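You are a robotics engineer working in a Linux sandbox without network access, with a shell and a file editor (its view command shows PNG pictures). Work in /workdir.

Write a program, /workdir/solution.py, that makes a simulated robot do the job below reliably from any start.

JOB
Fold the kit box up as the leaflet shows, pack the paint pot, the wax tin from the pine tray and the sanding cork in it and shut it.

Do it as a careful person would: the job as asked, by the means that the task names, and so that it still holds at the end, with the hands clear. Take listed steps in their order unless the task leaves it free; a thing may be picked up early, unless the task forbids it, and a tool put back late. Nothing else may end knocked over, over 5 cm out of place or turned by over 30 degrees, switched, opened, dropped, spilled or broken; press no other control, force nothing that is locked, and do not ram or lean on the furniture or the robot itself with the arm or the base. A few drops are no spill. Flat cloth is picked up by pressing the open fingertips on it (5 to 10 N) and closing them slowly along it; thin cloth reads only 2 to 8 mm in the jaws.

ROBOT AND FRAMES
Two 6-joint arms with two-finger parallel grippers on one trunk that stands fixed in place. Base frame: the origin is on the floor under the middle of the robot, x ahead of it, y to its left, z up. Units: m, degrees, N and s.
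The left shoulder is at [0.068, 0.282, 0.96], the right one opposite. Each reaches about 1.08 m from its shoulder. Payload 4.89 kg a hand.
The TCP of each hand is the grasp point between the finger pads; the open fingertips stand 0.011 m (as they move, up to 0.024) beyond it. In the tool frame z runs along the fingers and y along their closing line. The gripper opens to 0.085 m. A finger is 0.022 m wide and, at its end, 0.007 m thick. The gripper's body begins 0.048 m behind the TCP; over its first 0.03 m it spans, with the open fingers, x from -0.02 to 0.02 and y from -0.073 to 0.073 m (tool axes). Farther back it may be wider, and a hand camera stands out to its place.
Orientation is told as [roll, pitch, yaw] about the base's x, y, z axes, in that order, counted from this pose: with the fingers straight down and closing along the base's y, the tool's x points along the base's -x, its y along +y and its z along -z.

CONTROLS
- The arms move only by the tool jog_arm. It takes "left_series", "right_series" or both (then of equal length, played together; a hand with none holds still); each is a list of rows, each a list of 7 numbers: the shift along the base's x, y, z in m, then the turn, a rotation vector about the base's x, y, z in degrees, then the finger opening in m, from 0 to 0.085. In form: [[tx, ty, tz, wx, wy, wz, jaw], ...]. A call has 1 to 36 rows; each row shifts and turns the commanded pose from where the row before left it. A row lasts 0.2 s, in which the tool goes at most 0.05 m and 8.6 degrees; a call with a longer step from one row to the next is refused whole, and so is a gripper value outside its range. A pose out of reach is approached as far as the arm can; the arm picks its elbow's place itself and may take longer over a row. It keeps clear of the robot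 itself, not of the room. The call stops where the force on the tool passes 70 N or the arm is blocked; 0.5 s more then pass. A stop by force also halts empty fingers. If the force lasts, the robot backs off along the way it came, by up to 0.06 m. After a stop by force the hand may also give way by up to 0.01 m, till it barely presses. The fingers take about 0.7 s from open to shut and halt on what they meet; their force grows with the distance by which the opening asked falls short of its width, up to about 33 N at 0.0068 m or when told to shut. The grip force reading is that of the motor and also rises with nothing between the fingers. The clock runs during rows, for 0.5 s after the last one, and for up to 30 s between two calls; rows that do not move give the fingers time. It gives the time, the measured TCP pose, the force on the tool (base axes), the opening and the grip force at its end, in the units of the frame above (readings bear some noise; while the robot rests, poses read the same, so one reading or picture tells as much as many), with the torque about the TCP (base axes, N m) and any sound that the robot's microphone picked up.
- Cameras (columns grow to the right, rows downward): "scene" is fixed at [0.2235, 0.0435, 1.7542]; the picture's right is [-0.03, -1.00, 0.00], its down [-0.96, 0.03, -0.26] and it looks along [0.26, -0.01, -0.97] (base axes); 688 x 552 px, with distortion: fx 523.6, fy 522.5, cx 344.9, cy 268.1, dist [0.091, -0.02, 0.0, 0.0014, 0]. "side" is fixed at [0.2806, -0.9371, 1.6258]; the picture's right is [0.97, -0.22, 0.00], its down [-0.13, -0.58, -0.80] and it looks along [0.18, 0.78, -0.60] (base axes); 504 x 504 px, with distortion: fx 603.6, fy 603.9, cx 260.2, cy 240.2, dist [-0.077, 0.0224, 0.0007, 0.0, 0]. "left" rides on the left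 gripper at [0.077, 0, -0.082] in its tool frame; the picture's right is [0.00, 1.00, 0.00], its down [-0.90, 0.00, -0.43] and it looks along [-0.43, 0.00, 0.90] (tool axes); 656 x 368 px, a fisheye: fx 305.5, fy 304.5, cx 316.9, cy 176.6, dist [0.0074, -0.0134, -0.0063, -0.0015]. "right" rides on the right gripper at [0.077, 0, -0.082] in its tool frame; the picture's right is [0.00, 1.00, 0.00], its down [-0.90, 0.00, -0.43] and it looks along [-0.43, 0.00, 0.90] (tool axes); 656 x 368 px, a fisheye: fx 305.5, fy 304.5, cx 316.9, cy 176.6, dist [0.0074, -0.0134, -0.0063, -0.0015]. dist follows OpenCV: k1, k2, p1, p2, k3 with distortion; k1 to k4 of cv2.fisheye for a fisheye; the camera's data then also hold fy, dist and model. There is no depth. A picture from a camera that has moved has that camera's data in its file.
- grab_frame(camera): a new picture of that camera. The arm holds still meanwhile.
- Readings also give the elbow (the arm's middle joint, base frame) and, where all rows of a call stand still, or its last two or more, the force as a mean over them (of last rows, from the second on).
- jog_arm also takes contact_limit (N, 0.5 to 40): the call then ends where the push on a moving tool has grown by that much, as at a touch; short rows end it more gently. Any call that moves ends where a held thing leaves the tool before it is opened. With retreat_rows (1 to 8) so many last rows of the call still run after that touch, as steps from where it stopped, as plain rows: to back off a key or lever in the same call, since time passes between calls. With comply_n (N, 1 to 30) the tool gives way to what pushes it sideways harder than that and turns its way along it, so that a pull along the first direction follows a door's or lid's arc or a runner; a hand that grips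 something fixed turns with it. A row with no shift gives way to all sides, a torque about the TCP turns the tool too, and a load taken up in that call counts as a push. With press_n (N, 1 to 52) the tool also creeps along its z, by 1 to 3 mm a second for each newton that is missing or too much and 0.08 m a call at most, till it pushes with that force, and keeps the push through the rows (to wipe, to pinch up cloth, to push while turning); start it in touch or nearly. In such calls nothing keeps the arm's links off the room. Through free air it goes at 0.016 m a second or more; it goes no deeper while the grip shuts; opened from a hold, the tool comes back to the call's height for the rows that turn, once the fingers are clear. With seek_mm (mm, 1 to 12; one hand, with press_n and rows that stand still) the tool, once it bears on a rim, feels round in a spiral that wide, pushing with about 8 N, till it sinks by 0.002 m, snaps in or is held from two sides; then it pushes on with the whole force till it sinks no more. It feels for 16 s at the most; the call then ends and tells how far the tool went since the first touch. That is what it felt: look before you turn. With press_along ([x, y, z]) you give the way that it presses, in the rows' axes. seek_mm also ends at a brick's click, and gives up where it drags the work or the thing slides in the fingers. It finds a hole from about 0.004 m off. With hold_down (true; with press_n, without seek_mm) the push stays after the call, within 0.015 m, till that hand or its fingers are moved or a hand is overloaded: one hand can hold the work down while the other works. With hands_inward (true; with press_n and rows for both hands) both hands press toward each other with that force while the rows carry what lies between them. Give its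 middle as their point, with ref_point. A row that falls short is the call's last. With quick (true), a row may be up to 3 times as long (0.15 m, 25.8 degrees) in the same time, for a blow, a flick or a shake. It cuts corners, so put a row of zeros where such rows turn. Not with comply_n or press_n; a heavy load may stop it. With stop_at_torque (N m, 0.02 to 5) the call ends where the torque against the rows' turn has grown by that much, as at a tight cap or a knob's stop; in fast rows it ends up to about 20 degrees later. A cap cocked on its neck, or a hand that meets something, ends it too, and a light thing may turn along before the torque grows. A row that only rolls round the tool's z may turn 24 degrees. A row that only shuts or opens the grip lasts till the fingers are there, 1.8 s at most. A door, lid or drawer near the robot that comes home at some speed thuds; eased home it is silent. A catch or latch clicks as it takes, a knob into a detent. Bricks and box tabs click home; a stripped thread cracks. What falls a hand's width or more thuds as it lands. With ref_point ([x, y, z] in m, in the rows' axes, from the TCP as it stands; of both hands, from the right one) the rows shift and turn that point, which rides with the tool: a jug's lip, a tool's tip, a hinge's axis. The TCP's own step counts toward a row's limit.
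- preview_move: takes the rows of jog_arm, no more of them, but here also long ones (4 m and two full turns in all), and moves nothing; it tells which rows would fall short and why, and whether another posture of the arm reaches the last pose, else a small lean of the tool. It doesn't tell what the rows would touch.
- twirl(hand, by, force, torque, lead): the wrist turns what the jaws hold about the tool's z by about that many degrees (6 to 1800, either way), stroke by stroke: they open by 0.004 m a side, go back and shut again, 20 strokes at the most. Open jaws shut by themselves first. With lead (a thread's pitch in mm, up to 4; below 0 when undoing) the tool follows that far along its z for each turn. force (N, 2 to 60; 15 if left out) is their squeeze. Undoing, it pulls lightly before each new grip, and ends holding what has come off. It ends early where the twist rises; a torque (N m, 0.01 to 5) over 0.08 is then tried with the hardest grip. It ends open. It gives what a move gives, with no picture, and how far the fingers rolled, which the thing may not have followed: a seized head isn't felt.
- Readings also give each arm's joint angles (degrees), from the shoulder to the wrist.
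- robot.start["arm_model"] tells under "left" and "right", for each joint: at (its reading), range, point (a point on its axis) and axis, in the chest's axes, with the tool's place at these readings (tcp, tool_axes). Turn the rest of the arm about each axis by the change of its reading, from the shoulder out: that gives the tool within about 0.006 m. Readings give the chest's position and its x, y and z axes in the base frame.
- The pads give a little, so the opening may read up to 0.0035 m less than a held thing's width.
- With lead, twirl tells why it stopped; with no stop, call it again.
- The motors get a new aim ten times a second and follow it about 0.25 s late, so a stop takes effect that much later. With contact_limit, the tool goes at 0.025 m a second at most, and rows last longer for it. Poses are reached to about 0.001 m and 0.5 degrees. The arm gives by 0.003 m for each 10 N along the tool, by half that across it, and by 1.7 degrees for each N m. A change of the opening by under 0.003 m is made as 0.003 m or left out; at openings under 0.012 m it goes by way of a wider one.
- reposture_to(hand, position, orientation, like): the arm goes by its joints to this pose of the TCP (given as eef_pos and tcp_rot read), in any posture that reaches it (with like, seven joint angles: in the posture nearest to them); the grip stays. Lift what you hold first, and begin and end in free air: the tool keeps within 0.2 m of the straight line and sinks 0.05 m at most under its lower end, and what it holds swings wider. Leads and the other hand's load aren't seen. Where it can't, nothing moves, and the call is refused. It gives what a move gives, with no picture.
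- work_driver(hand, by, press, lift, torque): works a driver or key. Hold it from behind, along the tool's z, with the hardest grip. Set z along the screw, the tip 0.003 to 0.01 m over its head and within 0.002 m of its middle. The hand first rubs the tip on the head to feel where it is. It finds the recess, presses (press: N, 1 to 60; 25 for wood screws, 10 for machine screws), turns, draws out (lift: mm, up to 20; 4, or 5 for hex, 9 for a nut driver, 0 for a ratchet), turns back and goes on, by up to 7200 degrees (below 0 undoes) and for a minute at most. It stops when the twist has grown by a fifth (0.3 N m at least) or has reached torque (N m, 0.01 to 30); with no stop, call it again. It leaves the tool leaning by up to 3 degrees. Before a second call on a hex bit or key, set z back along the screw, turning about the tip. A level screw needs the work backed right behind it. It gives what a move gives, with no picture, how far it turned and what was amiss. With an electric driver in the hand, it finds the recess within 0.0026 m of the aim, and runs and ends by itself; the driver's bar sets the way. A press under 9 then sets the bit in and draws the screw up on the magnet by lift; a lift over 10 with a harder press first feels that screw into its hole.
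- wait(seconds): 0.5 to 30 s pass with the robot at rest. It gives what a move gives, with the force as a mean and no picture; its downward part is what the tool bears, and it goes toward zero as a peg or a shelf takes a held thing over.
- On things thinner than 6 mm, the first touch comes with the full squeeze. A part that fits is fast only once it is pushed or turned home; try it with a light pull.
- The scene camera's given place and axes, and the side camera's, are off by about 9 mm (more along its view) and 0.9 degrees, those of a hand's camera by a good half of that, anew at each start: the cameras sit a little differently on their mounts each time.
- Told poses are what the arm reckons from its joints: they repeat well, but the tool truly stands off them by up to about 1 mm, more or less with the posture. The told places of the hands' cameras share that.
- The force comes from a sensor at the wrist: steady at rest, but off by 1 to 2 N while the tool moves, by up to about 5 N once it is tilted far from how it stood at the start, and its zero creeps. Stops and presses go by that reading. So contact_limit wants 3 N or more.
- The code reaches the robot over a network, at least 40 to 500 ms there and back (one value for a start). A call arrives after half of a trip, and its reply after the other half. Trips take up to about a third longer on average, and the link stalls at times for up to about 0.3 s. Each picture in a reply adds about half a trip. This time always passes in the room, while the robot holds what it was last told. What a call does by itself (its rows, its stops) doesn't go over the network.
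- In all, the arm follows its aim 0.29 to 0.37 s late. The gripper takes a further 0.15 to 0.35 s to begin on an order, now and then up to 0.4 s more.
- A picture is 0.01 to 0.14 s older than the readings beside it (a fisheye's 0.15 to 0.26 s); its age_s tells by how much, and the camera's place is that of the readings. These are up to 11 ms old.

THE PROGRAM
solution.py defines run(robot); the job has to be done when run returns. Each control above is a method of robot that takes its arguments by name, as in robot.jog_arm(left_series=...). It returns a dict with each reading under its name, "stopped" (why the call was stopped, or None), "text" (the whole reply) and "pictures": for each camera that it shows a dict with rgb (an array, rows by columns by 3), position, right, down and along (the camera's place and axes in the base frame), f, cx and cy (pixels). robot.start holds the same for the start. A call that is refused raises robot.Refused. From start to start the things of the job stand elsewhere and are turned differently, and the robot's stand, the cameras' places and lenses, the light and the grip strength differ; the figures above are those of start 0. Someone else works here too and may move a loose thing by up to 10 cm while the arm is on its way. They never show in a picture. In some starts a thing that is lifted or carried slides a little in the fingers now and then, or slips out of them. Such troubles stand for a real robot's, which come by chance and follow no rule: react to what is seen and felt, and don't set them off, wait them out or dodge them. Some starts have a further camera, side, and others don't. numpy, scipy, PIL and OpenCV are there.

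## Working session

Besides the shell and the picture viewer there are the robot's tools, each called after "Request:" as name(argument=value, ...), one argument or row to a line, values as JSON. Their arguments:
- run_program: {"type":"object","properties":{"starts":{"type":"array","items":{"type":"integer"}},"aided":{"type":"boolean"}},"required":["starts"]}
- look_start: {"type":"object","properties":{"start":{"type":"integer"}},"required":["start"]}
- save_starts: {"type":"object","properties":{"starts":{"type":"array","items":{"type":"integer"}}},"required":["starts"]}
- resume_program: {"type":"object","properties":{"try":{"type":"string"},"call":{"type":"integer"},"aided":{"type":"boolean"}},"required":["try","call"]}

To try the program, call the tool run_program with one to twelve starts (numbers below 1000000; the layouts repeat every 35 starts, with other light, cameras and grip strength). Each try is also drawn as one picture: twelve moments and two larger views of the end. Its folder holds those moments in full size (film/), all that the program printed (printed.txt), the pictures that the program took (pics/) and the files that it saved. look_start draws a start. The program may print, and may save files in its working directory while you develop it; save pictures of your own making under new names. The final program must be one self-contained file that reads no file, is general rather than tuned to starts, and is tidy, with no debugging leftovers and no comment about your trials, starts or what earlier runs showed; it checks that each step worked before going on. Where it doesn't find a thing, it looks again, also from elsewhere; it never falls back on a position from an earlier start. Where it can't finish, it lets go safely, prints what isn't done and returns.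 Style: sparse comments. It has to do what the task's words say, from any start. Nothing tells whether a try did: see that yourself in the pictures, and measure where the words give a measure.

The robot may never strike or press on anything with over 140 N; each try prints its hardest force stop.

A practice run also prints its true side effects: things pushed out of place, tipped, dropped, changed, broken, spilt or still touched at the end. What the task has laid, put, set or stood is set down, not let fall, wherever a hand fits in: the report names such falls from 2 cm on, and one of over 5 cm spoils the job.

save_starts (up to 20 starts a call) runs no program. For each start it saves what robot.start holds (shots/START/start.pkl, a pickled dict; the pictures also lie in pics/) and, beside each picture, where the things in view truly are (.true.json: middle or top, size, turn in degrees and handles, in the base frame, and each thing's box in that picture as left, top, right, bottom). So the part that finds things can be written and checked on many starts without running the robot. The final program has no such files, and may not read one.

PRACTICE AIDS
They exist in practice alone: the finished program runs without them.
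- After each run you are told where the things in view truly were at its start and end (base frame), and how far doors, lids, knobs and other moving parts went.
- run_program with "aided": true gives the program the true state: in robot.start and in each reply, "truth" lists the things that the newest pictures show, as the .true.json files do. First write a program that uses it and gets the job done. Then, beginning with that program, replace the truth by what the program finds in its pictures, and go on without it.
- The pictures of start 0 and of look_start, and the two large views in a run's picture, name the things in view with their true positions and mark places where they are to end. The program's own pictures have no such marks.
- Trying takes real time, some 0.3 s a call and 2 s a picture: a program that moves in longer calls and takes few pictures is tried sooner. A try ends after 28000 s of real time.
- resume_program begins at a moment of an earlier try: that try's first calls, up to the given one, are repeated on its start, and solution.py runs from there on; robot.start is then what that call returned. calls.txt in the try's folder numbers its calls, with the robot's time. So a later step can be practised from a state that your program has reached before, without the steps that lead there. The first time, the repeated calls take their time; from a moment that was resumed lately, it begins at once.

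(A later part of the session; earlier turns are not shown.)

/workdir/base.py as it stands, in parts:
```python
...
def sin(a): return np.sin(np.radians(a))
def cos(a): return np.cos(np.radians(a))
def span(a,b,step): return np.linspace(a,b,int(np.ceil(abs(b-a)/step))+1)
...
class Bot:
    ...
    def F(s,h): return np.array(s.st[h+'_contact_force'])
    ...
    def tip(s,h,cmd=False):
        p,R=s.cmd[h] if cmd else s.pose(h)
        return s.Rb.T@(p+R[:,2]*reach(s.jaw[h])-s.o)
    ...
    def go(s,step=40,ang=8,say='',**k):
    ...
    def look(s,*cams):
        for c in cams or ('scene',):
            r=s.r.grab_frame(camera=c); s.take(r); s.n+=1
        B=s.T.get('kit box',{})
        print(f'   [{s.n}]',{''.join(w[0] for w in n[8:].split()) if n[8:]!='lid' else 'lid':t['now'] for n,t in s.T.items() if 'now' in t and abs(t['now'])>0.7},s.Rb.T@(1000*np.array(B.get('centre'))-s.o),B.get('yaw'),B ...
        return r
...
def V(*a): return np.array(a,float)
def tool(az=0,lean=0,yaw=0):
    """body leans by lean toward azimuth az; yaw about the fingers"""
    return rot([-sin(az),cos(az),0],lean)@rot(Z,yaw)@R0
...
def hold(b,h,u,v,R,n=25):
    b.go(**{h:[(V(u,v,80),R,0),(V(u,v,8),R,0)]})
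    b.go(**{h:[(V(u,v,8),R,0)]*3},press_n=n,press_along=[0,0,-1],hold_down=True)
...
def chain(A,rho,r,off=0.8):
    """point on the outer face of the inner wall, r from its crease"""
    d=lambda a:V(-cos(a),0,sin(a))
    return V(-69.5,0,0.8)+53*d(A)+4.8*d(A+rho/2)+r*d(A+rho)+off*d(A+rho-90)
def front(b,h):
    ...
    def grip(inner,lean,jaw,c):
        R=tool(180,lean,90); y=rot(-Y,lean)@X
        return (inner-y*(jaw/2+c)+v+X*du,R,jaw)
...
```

```bash
cd /workdir && echo ------- && cat base.py && echo ------- && cat e.py
```

```text
-------
import numpy as np, pickle, time
from scipy.spatial.transform import Rotation as Rot
R0=np.diag([-1.,1,-1])
np.set_printoptions(suppress=True,precision=1,linewidth=200)
def R2rpy(R): return Rot.from_matrix(R@R0.T).as_euler('xyz',degrees=True)
def rpy2R(rpy): return Rot.from_euler('xyz',rpy,degrees=True).as_matrix()@R0
def rot(ax,deg):
    ax=np.asarray(ax,float); return Rot.from_rotvec(ax/np.linalg.norm(ax)*deg,degrees=True).as_matrix()
X,Y,Z=np.eye(3)
def sin(a): return np.sin(np.radians(a))
def cos(a): return np.cos(np.radians(a))
def span(a,b,step): return np.linspace(a,b,int(np.ceil(abs(b-a)/step))+1)
def reach(jaw): return (np.sqrt(57.15**2-(jaw/2-5.5)**2)-32.9)
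HANDS=('left','right')
class Bot:
    """poses in mm; waypoints are (tip, R, jaw) in the box frame"""
    def __init__(s,robot):
        s.r=robot; s.st=dict(robot.start); s.T={}; s.n=0
        s.take(robot.start)
        s.jaw={h:min(85,1000*s.st[h+'_opening']) for h in HANDS}
        s.cmd={}
        for h in HANDS: s.sync(h)
        s.o=np.zeros(3); s.Rb=np.eye(3)
    def take(s,r):
        s.st.update(r)
        tr=r.get('truth')
        if tr:
            for t in (tr['things'] if isinstance(tr,dict) else tr): s.T[t['name']]=t
    def pose(s,h): return 1000*np.array(s.st[h+'_eef_pos']),rpy2R(s.st[h+'_tcp_rot'])
    def F(s,h): return np.array(s.st[h+'_contact_force'])
    def sync(s,h):
        p,R=s.pose(h); f=R.T@s.F(h)
        s.cmd[h]=(p-R@(f*[.15,.15,.3]),R)
    def tip(s,h,cmd=False):
        p,R=s.cmd[h] if cmd else s.pose(h)
        return s.Rb.T@(p+R[:,2]*reach(s.jaw[h])-s.o)
    def ori(s,h): return s.Rb.T@s.cmd[h][1]
    def go(s,step=40,ang=8,say='',**k):
        way={h:k.pop(h) for h in HANDS if h in k}
        n=max(len(w) for w in way.values())
        for h in way:
            p,R=s.pose(h)
            if np.linalg.norm(s.F(h))<2.5 and np.linalg.norm(p-s.cmd[h][0])>1.5: s.cmd[h]=(p,R)
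        cur={h:s.cmd[h]+(s.jaw[h],) for h in way}
        rows={h:[] for h in way}
        for i in range(n):
            m=1;D={}
            for h in way:
                p0,Ra,j0=cur[h]; t1,Rb,j=way[h][min(i,len(way[h])-1)]
                t1=s.o+s.Rb@np.asarray(t1,float); Rb=s.Rb@Rb; t0=p0+Ra[:,2]*reach(j0)
                w=Rot.from_matrix(Rb@Ra.T).as_rotvec(degrees=True)
                D[h]=(t0,t1,Ra,w,j0,j)
                m=max(m,int(np.ceil(np.linalg.norm(t1-t0)/step)),int(np.ceil(np.linalg.norm(w)/ang)))
            for h in way:
                t0,t1,Ra,w,j0,j=D[h]
                for q in range(1,m+1):
                    R=Rot.from_rotvec(w*q/m,degrees=True).as_matrix()@Ra; jq=j0+(j-j0)*q/m
                    p=t0+(t1-t0)*q/m-R[:,2]*reach(jq)
                    rows[h].append([float(x) for x in list((p-cur[h][0])/1000)+list(w/m)+[min(0.085,max(0,jq/1000))]]); cur[h]=(p,R,jq)
        N=len(next(iter(rows.values())))
        if 'press_along' in k: k['press_along']=[float(x) for x in s.Rb@np.array(k['press_along'],float)]
        for a in range(0,N,36):
            r=s.r.jog_arm(**{h+'_series':rows[h][a:a+36] for h in way},**k); s.take(r); s.n+=1
            if r['stopped']: break
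        for h in way:
            s.cmd[h]=cur[h][:2]; s.jaw[h]=cur[h][2]
            err=s.Rb.T@(s.pose(h)[0]-cur[h][0])
            if r['stopped'] or 'press_n' in k: s.sync(h)
            extra=[l for l in r['text'].split('\n') if not l.startswith(('left','right','time','chest','stopped','stops so'))]
            if say or r['stopped'] or extra or np.abs(err).max()>4:
                print(f"[{s.n}] {s.st['time_s']} {say} {h[0]} tip",s.tip(h),'err',err,'F',s.Rb.T@s.F(h),'jaw',round(s.st[h+'_opening']*1000,1),(r['stopped'] or '')[:90],extra or '')
        if r['stopped'] and 'changed by' not in r['stopped']:
            s.look('side','scene','left','right'); raise RuntimeError(r['stopped'])
        return r
    def look(s,*cams):
        for c in cams or ('scene',):
            r=s.r.grab_frame(camera=c); s.take(r); s.n+=1
        B=s.T.get('kit box',{})
        print(f'   [{s.n}]',{''.join(w[0] for w in n[8:].split()) if n[8:]!='lid' else 'lid':t['now'] for n,t in s.T.items() if 'now' in t and abs(t['now'])>0.7},s.Rb.T@(1000*np.array(B.get('centre'))-s.o),B.get('yaw'),B.get('tilt'))
        return r
    def frame(s):
        b=s.T['kit box']; s.Rb=rot(Z,b['yaw']+90); s.o=1000*np.array(b['centre'][:2]+[0.74])
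def V(*a): return np.array(a,float)
def tool(az=0,lean=0,yaw=0):
    """body leans by lean toward azimuth az; yaw about the fingers"""
    return rot([-sin(az),cos(az),0],lean)@rot(Z,yaw)@R0
def other(h): return 'left' if h=='right' else 'right'
def hold(b,h,u,v,R,n=25):
    b.go(**{h:[(V(u,v,80),R,0),(V(u,v,8),R,0)]})
    b.go(**{h:[(V(u,v,8),R,0)]*3},press_n=n,press_along=[0,0,-1],hold_down=True)
def up(b,h,w=90,jaw=None):
    t=b.tip(h); b.go(**{h:[(V(t[0],t[1],w),b.ori(h),b.jaw[h] if jaw is None else jaw)]})
def azim(d): return np.degrees(np.arctan2(d[1],d[0]))
def meet_edge(b,h,edge,out,R,push=9):
    """slide the flat of the shut fingers along the table until it pushes on the edge; returns the aim"""
    p=edge+out*(11+7)
    b.go(**{h:[(p+80*Z,R,0),(p+6*Z,R,0)]})
    f0=b.Rb.T@b.F(h)
    b.go(**{h:[(p-6*Z,R,0)]},step=2,contact_limit=4)
    p[2]=b.tip(h)[2]-0.6
    t=p-out*8
    b.go(**{h:[(p,R,0),(t,R,0)]},step=3)
    for _ in range(5):
        f=b.Rb.T@b.F(h)-f0
        print('  edge',b.tip(h),f)
        if f@out>push-1.5: break
        t=t-out*min(2.5,(push-f@out)/3.3)
        b.go(**{h:[(t,R,0)]},step=1.5)
    felt=b.tip(h); felt[2]=0
    t=t.copy(); t[2]=0
    return felt-out*11,(felt-t)@out
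def fold_way(hinge,out,L,pre,top,R):
    way=[]
    for a in list(span(0,60,5)[1:])+list(span(60,top,8)[1:]):
        d=out*cos(a)+Z*sin(a)
        r=np.interp(a,[60,90,110],[L,L-9,L-11])
        if a<=90: p=hinge+out*(L*cos(a)+np.interp(a,[25,60],[-pre,0.8]))+Z*min(L*sin(a),np.interp(a,[60,90],[L*sin(60),L-9]))
        else: p=hinge+Z*0.8+r*d+0.8*(out*sin(a)-Z*cos(a))
        way.append((p+out*11,R,0))
    return way
def crease(b,h,hinge,out,L,top,dwell,R):
    edge,pre=meet_edge(b,h,hinge+out*L,out,R)
    hinge=edge-out*L
    way=fold_way(hinge,out,L,pre,top,R)
    b.go(**{h:way[:8]},say='lifted')
    b.go(**{h:way[8:]+way[-1:]*int(5*dwell)},say='fold'); b.look(h)
    b.go(**{h:way[:15:-2]+[(hinge+out*45+Z*(L-9),R,0),(hinge+out*45+Z*90,R,0)]}); b.look(h)
def chain(A,rho,r,off=0.8):
    """point on the outer face of the inner wall, r from its crease"""
    d=lambda a:V(-cos(a),0,sin(a))
    return V(-69.5,0,0.8)+53*d(A)+4.8*d(A+rho/2)+r*d(A+rho)+off*d(A+rho-90)
def front(b,h):
    R=tool(); out=-X; v=-15*Y
    edge,pre=meet_edge(b,h,V(-180,0,0)+v,out,R)
    du=edge[0]+180; print('du',du,pre)
    way=[]
    for t in span(0,1,1/6)[1:]: way.append(chain(0,30*t,52.7,0)-0.8*Z+X*pre)
    for t in span(0,1,1/8)[1:]: way.append(chain(30*t,30,52.7,0)-0.8*Z+X*pre*(1-t))
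    for t in span(0,1,1/8)[1:]:
        A,rho=30+40*t,30-10*t; way.append(chain(A,rho,52.7)-Z*(1+9*t))
    for A in (77,84,90): way.append(chain(A,20,43))
    way=[(p+v+X*(du-11),R,0) for p in way]
    for a,c in((0,6),(6,14),(14,22),(22,25)):
        b.go(**{h:way[a:c]},say='front'); b.look(h)
    b.go(**{h:way[-1:]*10+[(V(-150,-15,100),R,0),(V(-165,-15,140),R,0)]}); b.look(h)
    v=-30*Y
    def grip(inner,lean,jaw,c):
        R=tool(180,lean,90); y=rot(-Y,lean)@X
        return (inner-y*(jaw/2+c)+v+X*du,R,jaw)
    way=[grip(chain(40,10,40),25,85,7)]
    b.go(**{h:[(way[0][0]+V(-15,0,50),)+way[0][1:],way[0]]})
    way=[grip(chain(A,rho,40),lean,85,7) for A,rho,lean in((55,10,25),(70,12,25),(82,18,22),(88,30,18),(89,45,14),(89,60,10),(89,75,10))]
    b.go(**{h:way},step=10,say='roll1'); b.look(h)
    def both(rho,r):
        p=chain(89,rho,r); lean=np.interp(rho,[100,150],[10,0])
        return grip(p,lean,max(0,(p[0]+71)/cos(lean)),0)
    way=[grip(chain(89,90,42),10,65,0)]+[both(rho,42) for rho in (100,110,120,130)]
    b.go(**{h:way},step=5,say='roll2'); b.look(h)
    b.go(**{h:[both(rho,40) for rho in (140,150,160,168)]},step=5,say='roll3'); b.look(h)
    p,R,j=both(176,38)
    b.go(**{h:[(p,R,j)]*3},step=5,say='roll4'); b.look(h)
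    p=V(-67.1+du,-30,16)
    b.go(**{h:[(p,R,3)]*5},step=5,say='roll5'); b.look(h)
    b.go(**{h:[(p,R,30)]*3+[(p+Z*80,R,30)]}); b.look(h)
def ear(b,h,s,e,top=148,side=87,w=30,dwell=3):
    r=36; wall=83.5+w/np.tan(np.radians(side))
    H=V(e*67.3,s*(83.5+(w+8)/np.tan(np.radians(side))),w)
    def axes(a): return V(e*cos(a),-s*sin(a),0),V(e*sin(a),s*cos(a),0)
    def wrench(a,slack=0):
        d,n=axes(a); y=V(e,0,0)
        for _ in range(4):
            x=np.cross(y,Z)
            f1=H+r*d+n*(11*abs(n@x)+3.5*abs(n@y)+1+slack)
            f2=V(e*26,s*(wall-1-slack-11*abs(x[1])-3.5*abs(y[1])),w)
            y=(f1-f2)/np.linalg.norm(f1-f2)
        yaw=azim(y*e)-90*s
        return ((f1+f2)/2,tool(yaw=(yaw+180)%360-180),min(85,np.linalg.norm(f1-f2)-7))
    p,R,j=wrench(-8,6)
    b.go(**{h:[(p+Z*60,R,j)]})
    b.go(**{h:[(p,R,j)]+[wrench(a) for a in span(0,100,8)]},step=15,say='wrench'); b.look(h)
    p,R,j=wrench(25,6)
    b.go(**{h:[wrench(a,3) for a in(80,60,40)]+[(p,R,j),(p+Z*55,R,j)]}); b.look(h)
    R=tool()
    def at(a):
        d,n=axes(a)
        return H+r*d+n*(11*abs(sin(a))+3.5*abs(cos(a))+1)
    way=[(at(a)+V(0,s*46,0),R,85) for a in span(20,115,12)]
    b.go(**{h:[(way[0][0]+Z*55,R,85)]+way},say='ear')
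    gap=47*np.tan(np.radians(180-top))+2
    c=V(e*(67.3-36),H[1]+s*(1.5-gap/2),w)
    b.go(**{h:[(c,R,gap)]*(1+5*dwell)},step=3,say='pinch')
    b.look(h)
    b.go(**{h:way[::-1][:1]},step=4)
    b.go(**{h:way[::-1][1:6]+[(way[::-1][5][0]+Z*55,R,85)]})
-------
def run(robot):
    b=Bot(robot); b.frame()
    H={-1:'right',1:'left'}
    def holder(s):
        g=H[-s]; R=tool(-90*s,18,90*s)
        b.go(**{H[s]:[(V(0,s*150,110),tool(yaw=-90*s),0)],g:[(V(0,-s*40,110),R,0)]})
        hold(b,g,0,-s*25,R)
    for s in(1,-1):
        holder(s)
        crease(b,H[s],V(0,s*83.5,0),V(0,s,0),53,145,7,tool(yaw=-90*s))
        if s>0: up(b,H[-s],110)
    for s in(-1,1):
        if s>0: holder(s)
        for e in(-1,1):
            ear(b,H[s],s,e); b.look(H[s])
        up(b,H[-s],110); up(b,H[s],110)
    R=tool(90,15,-155)
    b.go(left=[(V(35,100,120),tool(yaw=-80),0),(V(35,25,110),R,0)],right=[(V(-150,-60,120),tool(),0)])
    hold(b,'left',35,20,R)
    front(b,'right')
    up(b,'left',120)
    b.go(left=[(V(100,150,200),tool(yaw=-80),0)],right=[(V(100,-300,200),tool(),0)])
    b.look('scene','side')
```

```bash
cd /workdir && cat runs/011_start29/printed.txt | cut -c1-260 | head -120; ls runs/011_start29 runs/011_start29/film runs/011_start29/pics | head -80
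```

```text
[5] 9.4  l tip [ -0.9 154.3   0.2] err [-0.9 -0.2  6.2] F [-0.4  0.1  0.5] jaw 0.0 stopped in row 5 (left hand): the force on the tool changed by as much as was asked; the c 
  edge [  0.9 147.4  -0.1] [0.2 6.  1.8]
  edge [  0.9 147.5  -0.1] [0.4 6.  1.5]
  edge [  0.9 147.5  -0.1] [-0.4  8.7  1.7]
[9] 15.5 lifted l tip [  1.1 133.8  34.3] err [ 0.2 -0.   0.2] F [-0.1  0.  -0.2] jaw 0.0  
[11] 27.2 fold l tip [ 1.7 60.  24.9] err [ 0.8 -0.5 -0.6] F [-0.3  0.3  0.3] jaw 0.0  
   [12] {'ls': 5.0} [1. 0. 1.] -90.0 0
   [14] {'ls': 5.0} [1. 0. 1.] -90.0 0
[15] 31.6  r tip [ -0.4 -26.7 105. ] err [-0.9 -2.  -5. ] F [-1.  -0.6 -0.1] jaw 0.0  
[20] 39.4  r tip [  -0.4 -154.7   -0.1] err [-0.3 -0.2  5.9] F [-0.2 -0.3 -0.1] jaw 0.0 stopped in row 5 (right hand): the force on the tool changed by as much as was asked; the  
  edge [   0.5 -146.7   -0.1] [ 0.1 -1.6  1.7]
  edge [   0.5 -146.5   -0.1] [ 1.8 -6.2  2.6]
  edge [   0.5 -146.5   -0.1] [ 0.1 -8.8  3.4]
[24] 45.8 lifted r tip [   0.6 -134.    34.6] err [-0.  -1.2  0.5] F [ 0.2 -4.5  0.9] jaw 0.0  
[26] 57.5 fold r tip [  0.9 -59.2  25.7] err [0.3 0.3 0.2] F [ 0.1 -0.1  0.6] jaw 0.0  
   [27] {'ls': 5.0, 'rs': 17.1} [1. 1. 1.] -90.0 0
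   [29] {'ls': 5.0, 'rs': 17.1} [1. 1. 1.] -90.0 0
[31] 66.6 wrench r tip [-47.7 -60.7  30. ] err [-0.3  0.1  0. ] F [-0.4  0.  -0.5] jaw 42.4  
   [32] {'ls': 5.0, 'rs': 17.1} [1. 1. 1.] -90.0 0
   [34] {'ls': 5.0, 'rs': 17.1} [1. 1. 1.] -90.0 0
[35] 76.1 ear r tip [-63.2 -94.   29.8] err [ 0.2 -0.4 -0.2] F [0.  0.2 0.2] jaw 84.8  
[36] 82.7 pinch r tip [-31.6 -71.2  29.7] err [-0.3  0.2 -0.3] F [-0.5 -0.3 -0.1] jaw 31.9  
   [37] {'ls': 5.0, 'rs': 17.1} [2. 1. 1.] -90.0 0
   [40] {'ls': 5.0, 'rs': 17.1} [2. 1. 1.] -90.0 0
[42] 96.2 wrench r tip [ 47.7 -60.2  30. ] err [0.1 0.5 0. ] F [ 0.1 -0.5  0. ] jaw 42.4  
   [43] {'ls': 5.0, 'rs': 17.1} [2. 1. 1.] -90.0 0
   [45] {'ls': 5.0, 'rs': 17.1} [2. 1. 1.] -90.0 0
[46] 104.5 ear r tip [ 62.8 -93.8  29.7] err [-0.6 -0.2 -0.3] F [-0.4  0.  -0.4] jaw 85.2  
[47] 111.2 pinch r tip [ 30.9 -71.4  30. ] err [-0.4 -0.1 -0. ] F [ 0.1 -0.5 -0.4] jaw 31.2  
   [48] {'ls': 5.0, 'rs': 17.1} [2. 1. 1.] -90.0 0
   [51] {'ls': 5.0, 'rs': 17.1} [2. 1. 1.] -90.0 0
[58] 132.0 wrench l tip [-47.9  60.7  29.9] err [-0.5 -0.1 -0.1] F [-0.4  0.2 -0.1] jaw 42.4  
   [59] {'ls': 5.0, 'rs': 17.1} [2. 1. 1.] -90.0 0
   [61] {'ls': 5.0, 'rs': 17.1} [2. 1. 1.] -90.0 0
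[62] 141.1 ear l tip [-64.1  93.8  29.9] err [-0.7  0.2 -0.1] F [-0.4 -0.1 -0.1] jaw 83.5  
[63] 147.7 pinch l tip [-32.5  71.8  30.1] err [-1.2  0.4  0.1] F [-0.5  0.2 -0.1] jaw 31.6  
   [64] {'ls': 5.0, 'rs': 17.1} [2. 2. 1.] -90.0 0
   [67] {'ls': 5.0, 'rs': 17.1} [3. 2. 1.] -90.0 0
[69] 161.9 wrench l tip [47.8 60.7 30.3] err [ 0.3 -0.1  0.3] F [ 0.4  0.2 -0.6] jaw 42.4  
   [70] {'ls': 5.0, 'rs': 17.1} [3. 2. 1.] -90.0 0
   [72] {'ls': 5.0, 'rs': 17.1} [3. 2. 1.] -90.0 0
[73] 170.8 ear l tip [64.1 93.7 30.2] err [0.7 0.1 0.2] F [ 0.  -0.1 -0.1] jaw 84.8  
[74] 177.4 pinch l tip [31.6 71.9 30. ] err [ 0.3  0.5 -0. ] F [0.1 0.5 0. ] jaw 31.2  
   [75] {'ls': 5.0, 'rs': 17.1} [3. 2. 1.] -90.0 0
   [78] {'ls': 5.0, 'rs': 17.1} [3. 2. 1.] -90.0 0
[79] 185.4  r tip [  1.  -25.8 104.8] err [ 0.2 -2.4 -5.2] F [-1.2 -0.4  0.2] jaw 0.0  
[83] 194.8  l tip [34.2 20.1  2.4] err [-1.1  0.1 -5.6] F [-7.4  0.1 28.8] jaw 0.0  
[85] 198.3  r tip [-198.   -15.    -0.1] err [-0.1  0.   5.9] F [ 0.1 -0.1  0.3] jaw 0.0 stopped in row 5 (right hand): the force on the tool changed by as much as was asked; the  
  edge [-189.8  -14.9    0.2] [-1.8 -0.3  2.3]
  edge [-187.7  -14.9    0.1] [-2.2 -0.4  2.9]
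  edge [-186.3  -15.3   -0.1] [-4.9  0.3  3.3]
  edge [-186.2  -15.3   -0.1] [-6.4 -0.9  3.8]
  edge [-185.8  -15.1    0. ] [-10.   -0.7   4.3]
du 5.206982550992848 2.0657447217344327
[91] 206.5 front r tip [-175.8  -15.2   27.7] err [ 0.8 -0.1  0.1] F [-0.4  0.1  0.1] jaw 0.0  
   [92] {'ls': 5.0, 'rs': 17.1, 'fw': 0.9} [4. 2. 1.] -90.0 0
[93] 209.3 front r tip [-150.9  -15.4   75.5] err [ 0.1 -0.3 -0. ] F [-0.6 -0.4 -0.2] jaw 0.0  
   [94] {'ls': 5.0, 'rs': 17.1, 'fw': 0.9} [5. 2. 1.] -90.0 0
[95] 212.0 front r tip [-94.7 -15.1  98.1] err [0.5 0.  0.1] F [-0.4  0.1  0.2] jaw 0.0  
   [96] {'ls': 5.0, 'rs': 17.1, 'fw': 0.9} [5. 2. 1.] -90.0 0
[97] 213.8 front r tip [-60.6 -15.4  99.7] err [ 0.  -0.3  0.5] F [-0.5 -0.1 -0.2] jaw 0.0  
   [98] {'ls': 5.0, 'rs': 17.1, 'fw': 0.9} [5. 2. 1.] -90.0 0
   [100] {'ls': 5.0, 'rs': 17.1, 'fw': 0.9} [5. 2. 1.] -90.0 0
[102] 225.9 roll1 r tip [-72.1 -29.9  61.5] err [0.7 0.2 0.7] F [-0.2  0.2  0.3] jaw 84.8  
   [103] {'ls': 5.0, 'rs': 17.1, 'fw': 0.9} [5. 2. 1.] -89.0 0
[104] 229.9 roll2 r tip [-46.8 -30.6  29.2] err [-0.  -0.5  0.5] F [0.  0.2 0.3] jaw 37.9  
   [105] {'ls': 5.0, 'rs': 17.1, 'fw': 0.9} [5. 2. 1.] -89.0 0
[106] 231.8 roll3 r tip [-58.  -30.7  16.4] err [ 0.2 -0.5  0.8] F [-0.1 -0.3  0.3] jaw 15.1  
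   [107] {'ls': 5.0, 'rs': 17.1, 'fw': 0.9} [5. 2. 1.] -89.0 0
[108] 233.6 roll4 r tip [-60.7 -30.2  16.7] err [0.4 0.  0.4] F [ 0.1 -0.3  0.1] jaw 10.0  
   [109] {'ls': 5.1, 'rs': 17.1, 'fw': 0.9} [5. 2. 1.] -89.0 0
[110] 235.9 roll5 r tip [-61.2 -30.6  16.3] err [ 0.7 -0.4  0.3] F [0.1 0.  0. ] jaw 2.4  
   [111] {'ls': 5.1, 'rs': 17.1, 'fw': 0.9} [5. 2. 1.] -89.0 0
   [113] {'ls': 5.1, 'rs': 17.1, 'fw': 0.9} [5. 2. 1.] -89.0 0
   [117] {'ls': 5.1, 'rs': 17.1, 'fw': 0.8} [5. 2. 1.] -89.0 0
runs/011_start29:
calls.txt
film
film.png
pics
printed.txt
solution.py

runs/011_start29/film:
00_0s.png
01_24s.png
02_36s.png
03_60s.png
04_83s.png
05_105s.png
06_118s.png
07_141s.png
08_171s.png
09_202s.png
10_226s.png
11_245s.png

runs/011_start29/pics:
000_left.json
000_left.png
000_right.json
000_right.png
000_scene.json
000_scene.png
000_side.json
000_side.png
015_left.json
015_left.png
018_left.json
018_left.png
034_right.json
034_right.png
037_right.json
037_right.png
041_right.json
041_right.png
043_right.json
043_right.png
048_right.json
048_right.png
052_right.json
052_right.png
056_right.json
056_right.png
058_right.json
058_right.png
063_right.json
063_right.png
066_right.json
066_right.png
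076_left.json
076_left.png
079_left.json
079_left.png
083_left.json
083_left.png
087_left.json
087_left.png
091_left.json
091_left.png
093_left.json
093_left.png
097_left.json
097_left.png
101_left.json
101_left.png
117_right.json
117_right.png
119_right.json
119_right.png
121_right.json
121_right.png
124_right.json
124_right.png
126_right.json
```

View /workdir/runs/011_start29/film.png

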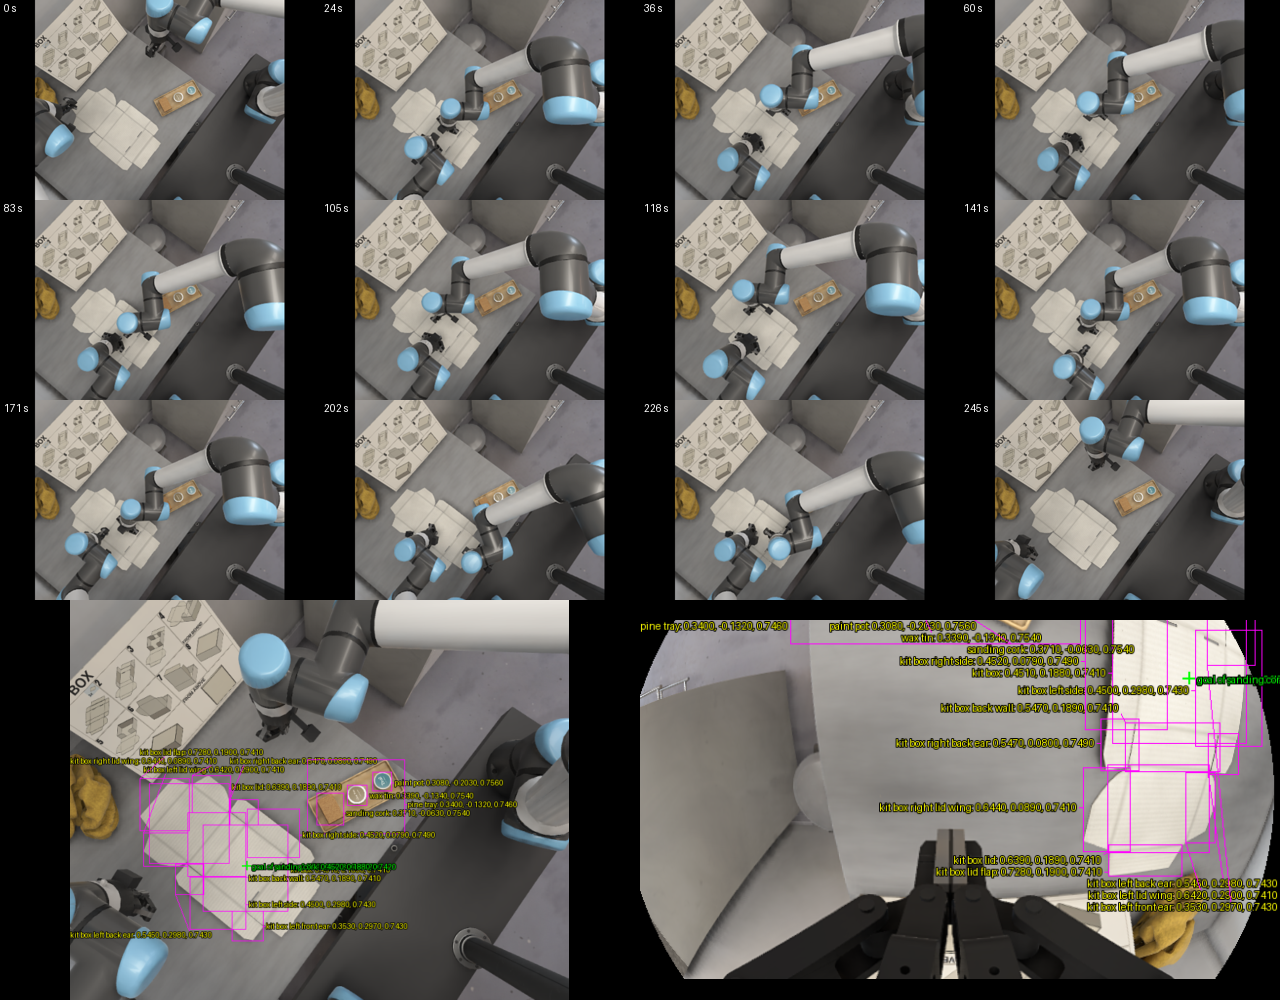

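```bash
cd /workdir && sed -n '/^def hold/,$p' runs/010_start29/solution.py | head -120; cut -c1-220 runs/010_start29/printed.txt | head -50; ls runs
```

```text
def hold(b,h,u,v,R,n=25):
    b.go(**{h:[(V(u,v,80),R,0),(V(u,v,8),R,0)]})
    b.go(**{h:[(V(u,v,8),R,0)]*3},press_n=n,press_along=[0,0,-1],hold_down=True)
def up(b,h,w=90,jaw=None):
    t=b.tip(h); b.go(**{h:[(V(t[0],t[1],w),b.ori(h),b.jaw[h] if jaw is None else jaw)]})
def azim(d): return np.degrees(np.arctan2(d[1],d[0]))
def lift(b,h,hinge,out,L,yaw,top=44):
    hinge=np.asarray(hinge,float); out=np.asarray(out,float); R=tool(yaw=yaw)
    p=hinge+out*(L+12)
    b.go(**{h:[(p+80*Z,R,0),(p+12*Z,R,0)]})
    b.go(**{h:[(p+0.3*Z,R,0)]},step=5)
    b.go(**{h:[(p-out*10.5,R,0)]},step=2,press_n=2,say='edge')
    t=b.tip(h,True); t[2]=0
    b.go(**{h:[(t-out*L*(1-cos(a))+Z*L*sin(a),R,0) for a in span(0,top,4)[1:]]},say='lifted')
    b.go(**{h:[(b.tip(h,True)+out*8-Z*4,R,0),(p+out*4+Z*18,R,0)]},step=10)
def sweep(hinge,out,L,yaw,top,r):
    hinge=np.asarray(hinge,float); out=np.asarray(out,float); way=[]
    R=tool(azim(out),45,yaw)
    way=[(hinge+out*(L+14)+Z*5.5,R,0),(hinge+out*(r+4)+Z*5.5,R,0)]
    for a in span(20,top,10):
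        lean=np.interp(a,[60,150],[45,10]); d=out*cos(a)+Z*sin(a); n=out*sin(a)-Z*cos(a)
        R=tool(azim(out),lean,yaw)
        way.append((hinge+Z+r*d+n*(0.8+5*abs(n@R[:,1])+11*abs(n@R[:,0])),R,0))
    return way
def ear(b,h,s,e,top=160,side=83,w=30,dwell=3):
    r=36; wall=83.5+w/np.tan(np.radians(side))
    H=V(e*67.3,s*(83.5+(w+8)/np.tan(np.radians(side))),w)
    def axes(a): return V(e*cos(a),-s*sin(a),0),V(e*sin(a),s*cos(a),0)
    def wrench(a,slack=0):
        d,n=axes(a); y=V(e,0,0)
        for _ in range(4):
            x=np.cross(y,Z)
            f1=H+r*d+n*(11*abs(n@x)+3.5*abs(n@y)+1+slack)
            f2=V(e*26,s*(wall-1-slack-11*abs(x[1])-3.5*abs(y[1])),w)
            y=(f1-f2)/np.linalg.norm(f1-f2)
        yaw=azim(y*-s*e)-90
        return ((f1+f2)/2,tool(yaw=(yaw+180)%360-180),min(85,np.linalg.norm(f1-f2)-7))
    p,R,j=wrench(-8,6)
    b.go(**{h:[(p+Z*60,R,j)]})
    b.go(**{h:[(p,R,j)]+[wrench(a) for a in span(0,100,8)]},step=15,say='wrench'); b.look(h)
    p,R,j=wrench(25,6)
    b.go(**{h:[wrench(a,3) for a in(80,60,40)]+[(p,R,j),(p+Z*55,R,j)]}); b.look(h)
    R=tool()
    def at(a):
        d,n=axes(a)
        return H+r*d+n*(11*abs(sin(a))+3.5*abs(cos(a))+1)
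    way=[(at(a)+V(0,s*46,0),R,85) for a in span(20,115,12)]
    b.go(**{h:[(way[0][0]+Z*55,R,85)]+way},say='ear')
    gap=47*np.tan(np.radians(180-top))+2
    c=V(e*(67.3-36),H[1]+s*(1.5-gap/2),w)
    b.go(**{h:[(c,R,gap)]*(1+5*dwell)},step=3,say='pinch')
    b.look(h)
    b.go(**{h:way[::-1][:1]},step=4)
    b.go(**{h:way[::-1][1:6]+[(way[::-1][5][0]+Z*55,R,85)]})
def run(robot):
    b=Bot(robot); b.frame()
    for s,h in((-1,'right'),(1,'left')):
        g=other(h); R=tool()
        b.go(**{h:[(V(0,s*150,120),R,0)],g:[(V(0,-s*30,120),tool(-90*s,30),0)]})
        hold(b,g,0,-s*25,tool(-90*s,25))
        H=V(0,s*83.5,0); out=V(0,s,0)
        lift(b,h,H,out,53,0)
        way=sweep(H,out,53,0,146,42)
        b.go(**{h:way},step=10,say='fold'); b.look(h)
        if s<0: robot.wait(seconds=8); b.look(h)
        else:
            for k in range(3):
                b.go(**{h:way[:4:-1]}); b.look(h); b.go(**{h:way[5:]})
        b.go(**{h:way[:4:-1]+[(V(0,s*130,50),R,0)]}); b.look(h)
        up(b,h)
        for e in(-1,1):
            ear(b,h,s,e); b.look(h)
        up(b,g,120); up(b,h,120)
    b.go(left=[(V(100,250,200),tool(),0)],right=[(V(100,-300,200),tool(),0)])
    b.look('scene','side')
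[3] 5.4  l tip [ 0.2 24.8  2.1] err [ 0.1  0.1 -6. ] F [-4.9  0.4 26.7] jaw 0.0  
[6] 10.6 edge r tip [   0.1 -141.2   -0.1] err [ 0.1 -2.9 -0.1] F [ -0.5 -10.1   3.5] jaw 0.0  
[7] 13.6 lifted r tip [   0.2 -124.5   37.8] err [-0.   0.2  1. ] F [-0.1 -6.5  3.4] jaw 0.0  
[9] 20.6 fold r tip [  0.1 -51.3  27.6] err [ 0.  -0.9  0.9] F [ 0.4 -3.9  3.2] jaw 0.0  
   [10] {'rbe': -6.6, 'rs': 141.5, 'rfe': -6.6} [1. 2. 1.] -90.0 0
   [11] {'rbe': -9.6, 'rs': 142.4, 'rfe': -9.6} [1. 2. 1.] -90.0 0
   [13] {'rs': 84.3} [1. 2. 1.] -90.0 0
[16] 42.8 wrench r tip [-47.7 -63.3  30.6] err [-0.3 -0.2  0.6] F [-0.5 -0.1 -0.3] jaw 42.0  
   [17] {'rs': 78.9, 'rfe': 98.7} [1. 2. 1.] -90.0 0
   [19] {'rs': 77.0, 'rfe': 49.8} [1. 2. 1.] -90.0 0
[20] 51.1 ear r tip [-63.7 -97.4  30.1] err [-0.3 -1.1  0.1] F [-0.9 -0.1 -0.2] jaw 83.3  
[21] 57.3 pinch r tip [-31.7 -81.4  30.4] err [-0.4 -1.3  0.4] F [-0.8 -0.7 -0.4] jaw 18.7  
   [22] {'rs': 80.6, 'rfe': 163.7} [1. 2. 1.] -90.0 0
   [25] {'rs': 76.8, 'rfe': 94.3} [1. 2. 1.] -90.0 0
[27] 71.9 wrench r tip [ 47.2 -62.8  30.9] err [-0.2  0.3  0.9] F [ 0.7 -0.4 -0.3] jaw 42.0  
   [28] {'rbe': 100.9, 'rs': 80.9, 'rfe': 94.3} [1. 1. 1.] -90.0 0
   [30] {'rbe': 51.2, 'rs': 80.7, 'rfe': 94.3} [1. 1. 1.] -90.0 0
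[31] 81.0 ear r tip [ 63.9 -96.6  30.1] err [ 0.5 -0.2  0.1] F [ 0.3 -0.3  0.6] jaw 83.3  
[32] 87.2 pinch r tip [ 31.4 -80.2  30.8] err [ 0.1 -0.1  0.8] F [ 0.1  0.1 -0.5] jaw 19.2  
   [33] {'rbe': 162.8, 'rs': 82.6, 'rfe': 94.3} [1. 1. 1.] -90.0 0
   [36] {'rbe': 93.7, 'rs': 77.9, 'rfe': 94.3} [1. 1. 1.] -90.0 0
[41] 100.8  r tip [  0.6 -25.3   2.2] err [ 0.6 -0.5 -5.8] F [-4.5 -3.  19.8] jaw 0.0  
[44] 105.9 edge l tip [  0.1 138.    1.6] err [0.1 0.  1.6] F [0.2 2.  3.2] jaw 0.0  
[45] 109.0 lifted l tip [ -0.4 122.1  36.3] err [-0.5 -0.8 -0.5] F [-0.3  0.1 -0.5] jaw 0.0  
[47] 113.1 fold l tip [ -4.6 137.1  11.9] err [ -4.1  95.6 -18.5] F [ 1.   2.7 -0.3] jaw 0.0 stopped in row 7 (left hand): the arm was blocked (forearm on something outside); the comm ['the left forearm leant on somethin
   [51] {'rbe': 93.6, 'rs': 60.8, 'rfe': 94.2} [2. 0. 1.] -90.0 0
Traceback (most recent call last):
  File "solution.py", line 151, in run
    b.go(**{h:way},step=10,say='fold'); b.look(h)
    ~~~~^^^^^^^^^^^^^^^^^^^^^^^^^^^^^^
  File "solution.py", line 73, in go
    s.look('side','scene','left','right'); raise RuntimeError(r['stopped'])
                                           ^^^^^^^^^^^^^^^^^^^^^^^^^^^^^^^^
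RuntimeError: stopped in row 7 (left hand): the arm was blocked (forearm on something outside); the commanded pose is now the measured one
003_start0
004_start29
005_start29
006_start29
007_start29
008_start29
009_start29
010_start29
011_start29
```

```bash
cd /workdir && python3 - <<'E'
s=open('base.py').read()
a=s.index('def meet_edge'); c=s.index('def chain')
new='''def pry(b,h,hinge,out,L,R,top=72,push=14):
    """lift a flat panel by friction on its edge; returns where the edge was felt"""
    p=hinge+out*(L+11+5)
    b.go(**{h:[(p+80*Z,R,0),(p+5*Z,R,0)]})
    f0=b.Rb.T@b.F(h)
    b.go(**{h:[(p-6*Z,R,0)]},step=2,contact_limit=4)
    p[2]=b.tip(h)[2]-0.7
    t=p-out*7
    b.go(**{h:[(p,R,0),(t,R,0)]},step=3)
    for _ in range(5):
        f=b.Rb.T@b.F(h)-f0
        print('  edge',b.tip(h),f)
        if f@out>push-2: break
        t=t-out*min(3,(push-f@out)/3.3)
        b.go(**{h:[(t,R,0)]},step=1.5)
    felt=b.tip(h); pre=(felt-t)@out
    hinge=hinge+out*((felt-hinge)@out-11-L)
    pre=max(pre,3.5)
    way=[(hinge+out*11+(out*cos(a)+Z*sin(a))*(L-pre)+Z*felt[2],R,0) for a in span(0,top,6)[1:]]
    for part in (way[:3],way[3:7],way[7:]):
        b.go(**{h:part},say='pry')
    b.look(h)
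    t=way[-1][0]
    b.go(**{h:[(t+Z*8+out*6,R,0),(hinge+out*(L+17)+Z*(L+6),R,0)]}); b.look(h)
    return hinge
def fold_way(hinge,out,L,top,R,low=13):
    way=[]
    for a in list(span(20,90,7))+list(span(90,top,8)[1:]):
        d=out*cos(a)+Z*sin(a)
        if a<=90: p=hinge+L*d-Z*(low-1)+out*1.2
        else: p=hinge+Z*0.8+(L-low)*d+0.8*(out*sin(a)-Z*cos(a))
        way.append((p+out*11,R,0))
    return way
def crease(b,h,hinge,out,L,top,dwell,R):
    hinge=pry(b,h,hinge,out,L,R)
    way=fold_way(hinge,out,L,top,R)
    b.go(**{h:[(way[0][0]+out*4,R,0)]+way[:6]},say='lifted')
    b.go(**{h:way[6:]+way[-1:]*int(5*dwell)},say='fold'); b.look(h)
    b.go(**{h:way[:10:-2]+[(hinge+out*45+Z*(L-9),R,0),(hinge+out*45+Z*90,R,0)]}); b.look(h)
'''
s=s[:a]+new+s[c:]
a=s.index('def front'); c=s.index("    v=-30*Y\n")
s=s[:a]+'''def front(b,h):
    R=tool(); out=-X; v=-10*Y
    du=pry(b,h,V(-125,0,0)+v,out,55,R,top=78)[0]+125; print('du',du)
    way=[]
    for A,rho in [(0,r) for r in span(18,50,8)]+[(A,50) for A in span(0,88,6)[1:]]:
        way.append(chain(A,rho,52.7)-Z*13 if A+rho<90 else chain(A,rho,40))
    way=[(p+v+X*(du-11),R,0) for p in way]
    way=[(way[0][0]-X*4,R,0)]+way
    for a,c in((0,6),(6,11),(11,16),(16,25)):
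        b.go(**{h:way[a:c]},say='front'); b.look(h)
    b.go(**{h:way[-1:]*10+[(V(-110,-10,115),R,0),(V(-165,-10,130),R,0)]}); b.look(h)
'''+s[c:]
s=s.replace("way=[grip(chain(40,10,40),25,85,7)]","way=[grip(chain(40,20,40),25,85,9)]").replace("((55,10,25),(70,12,25),(82,18,22),(88,30,18),(89,45,14)","((55,25,25),(70,30,25),(82,35,22),(88,40,18),(89,50,14)")
s=s.replace("def hold(b,h,u,v,R,n=25)","def hold(b,h,u,v,R,n=40)").replace("top=148,side=87","top=154,side=87")
open('base.py','w').write(s)
E
cat base.py e.py > solution.py; python3 -c "import solution"
```

```text
(no output)
```

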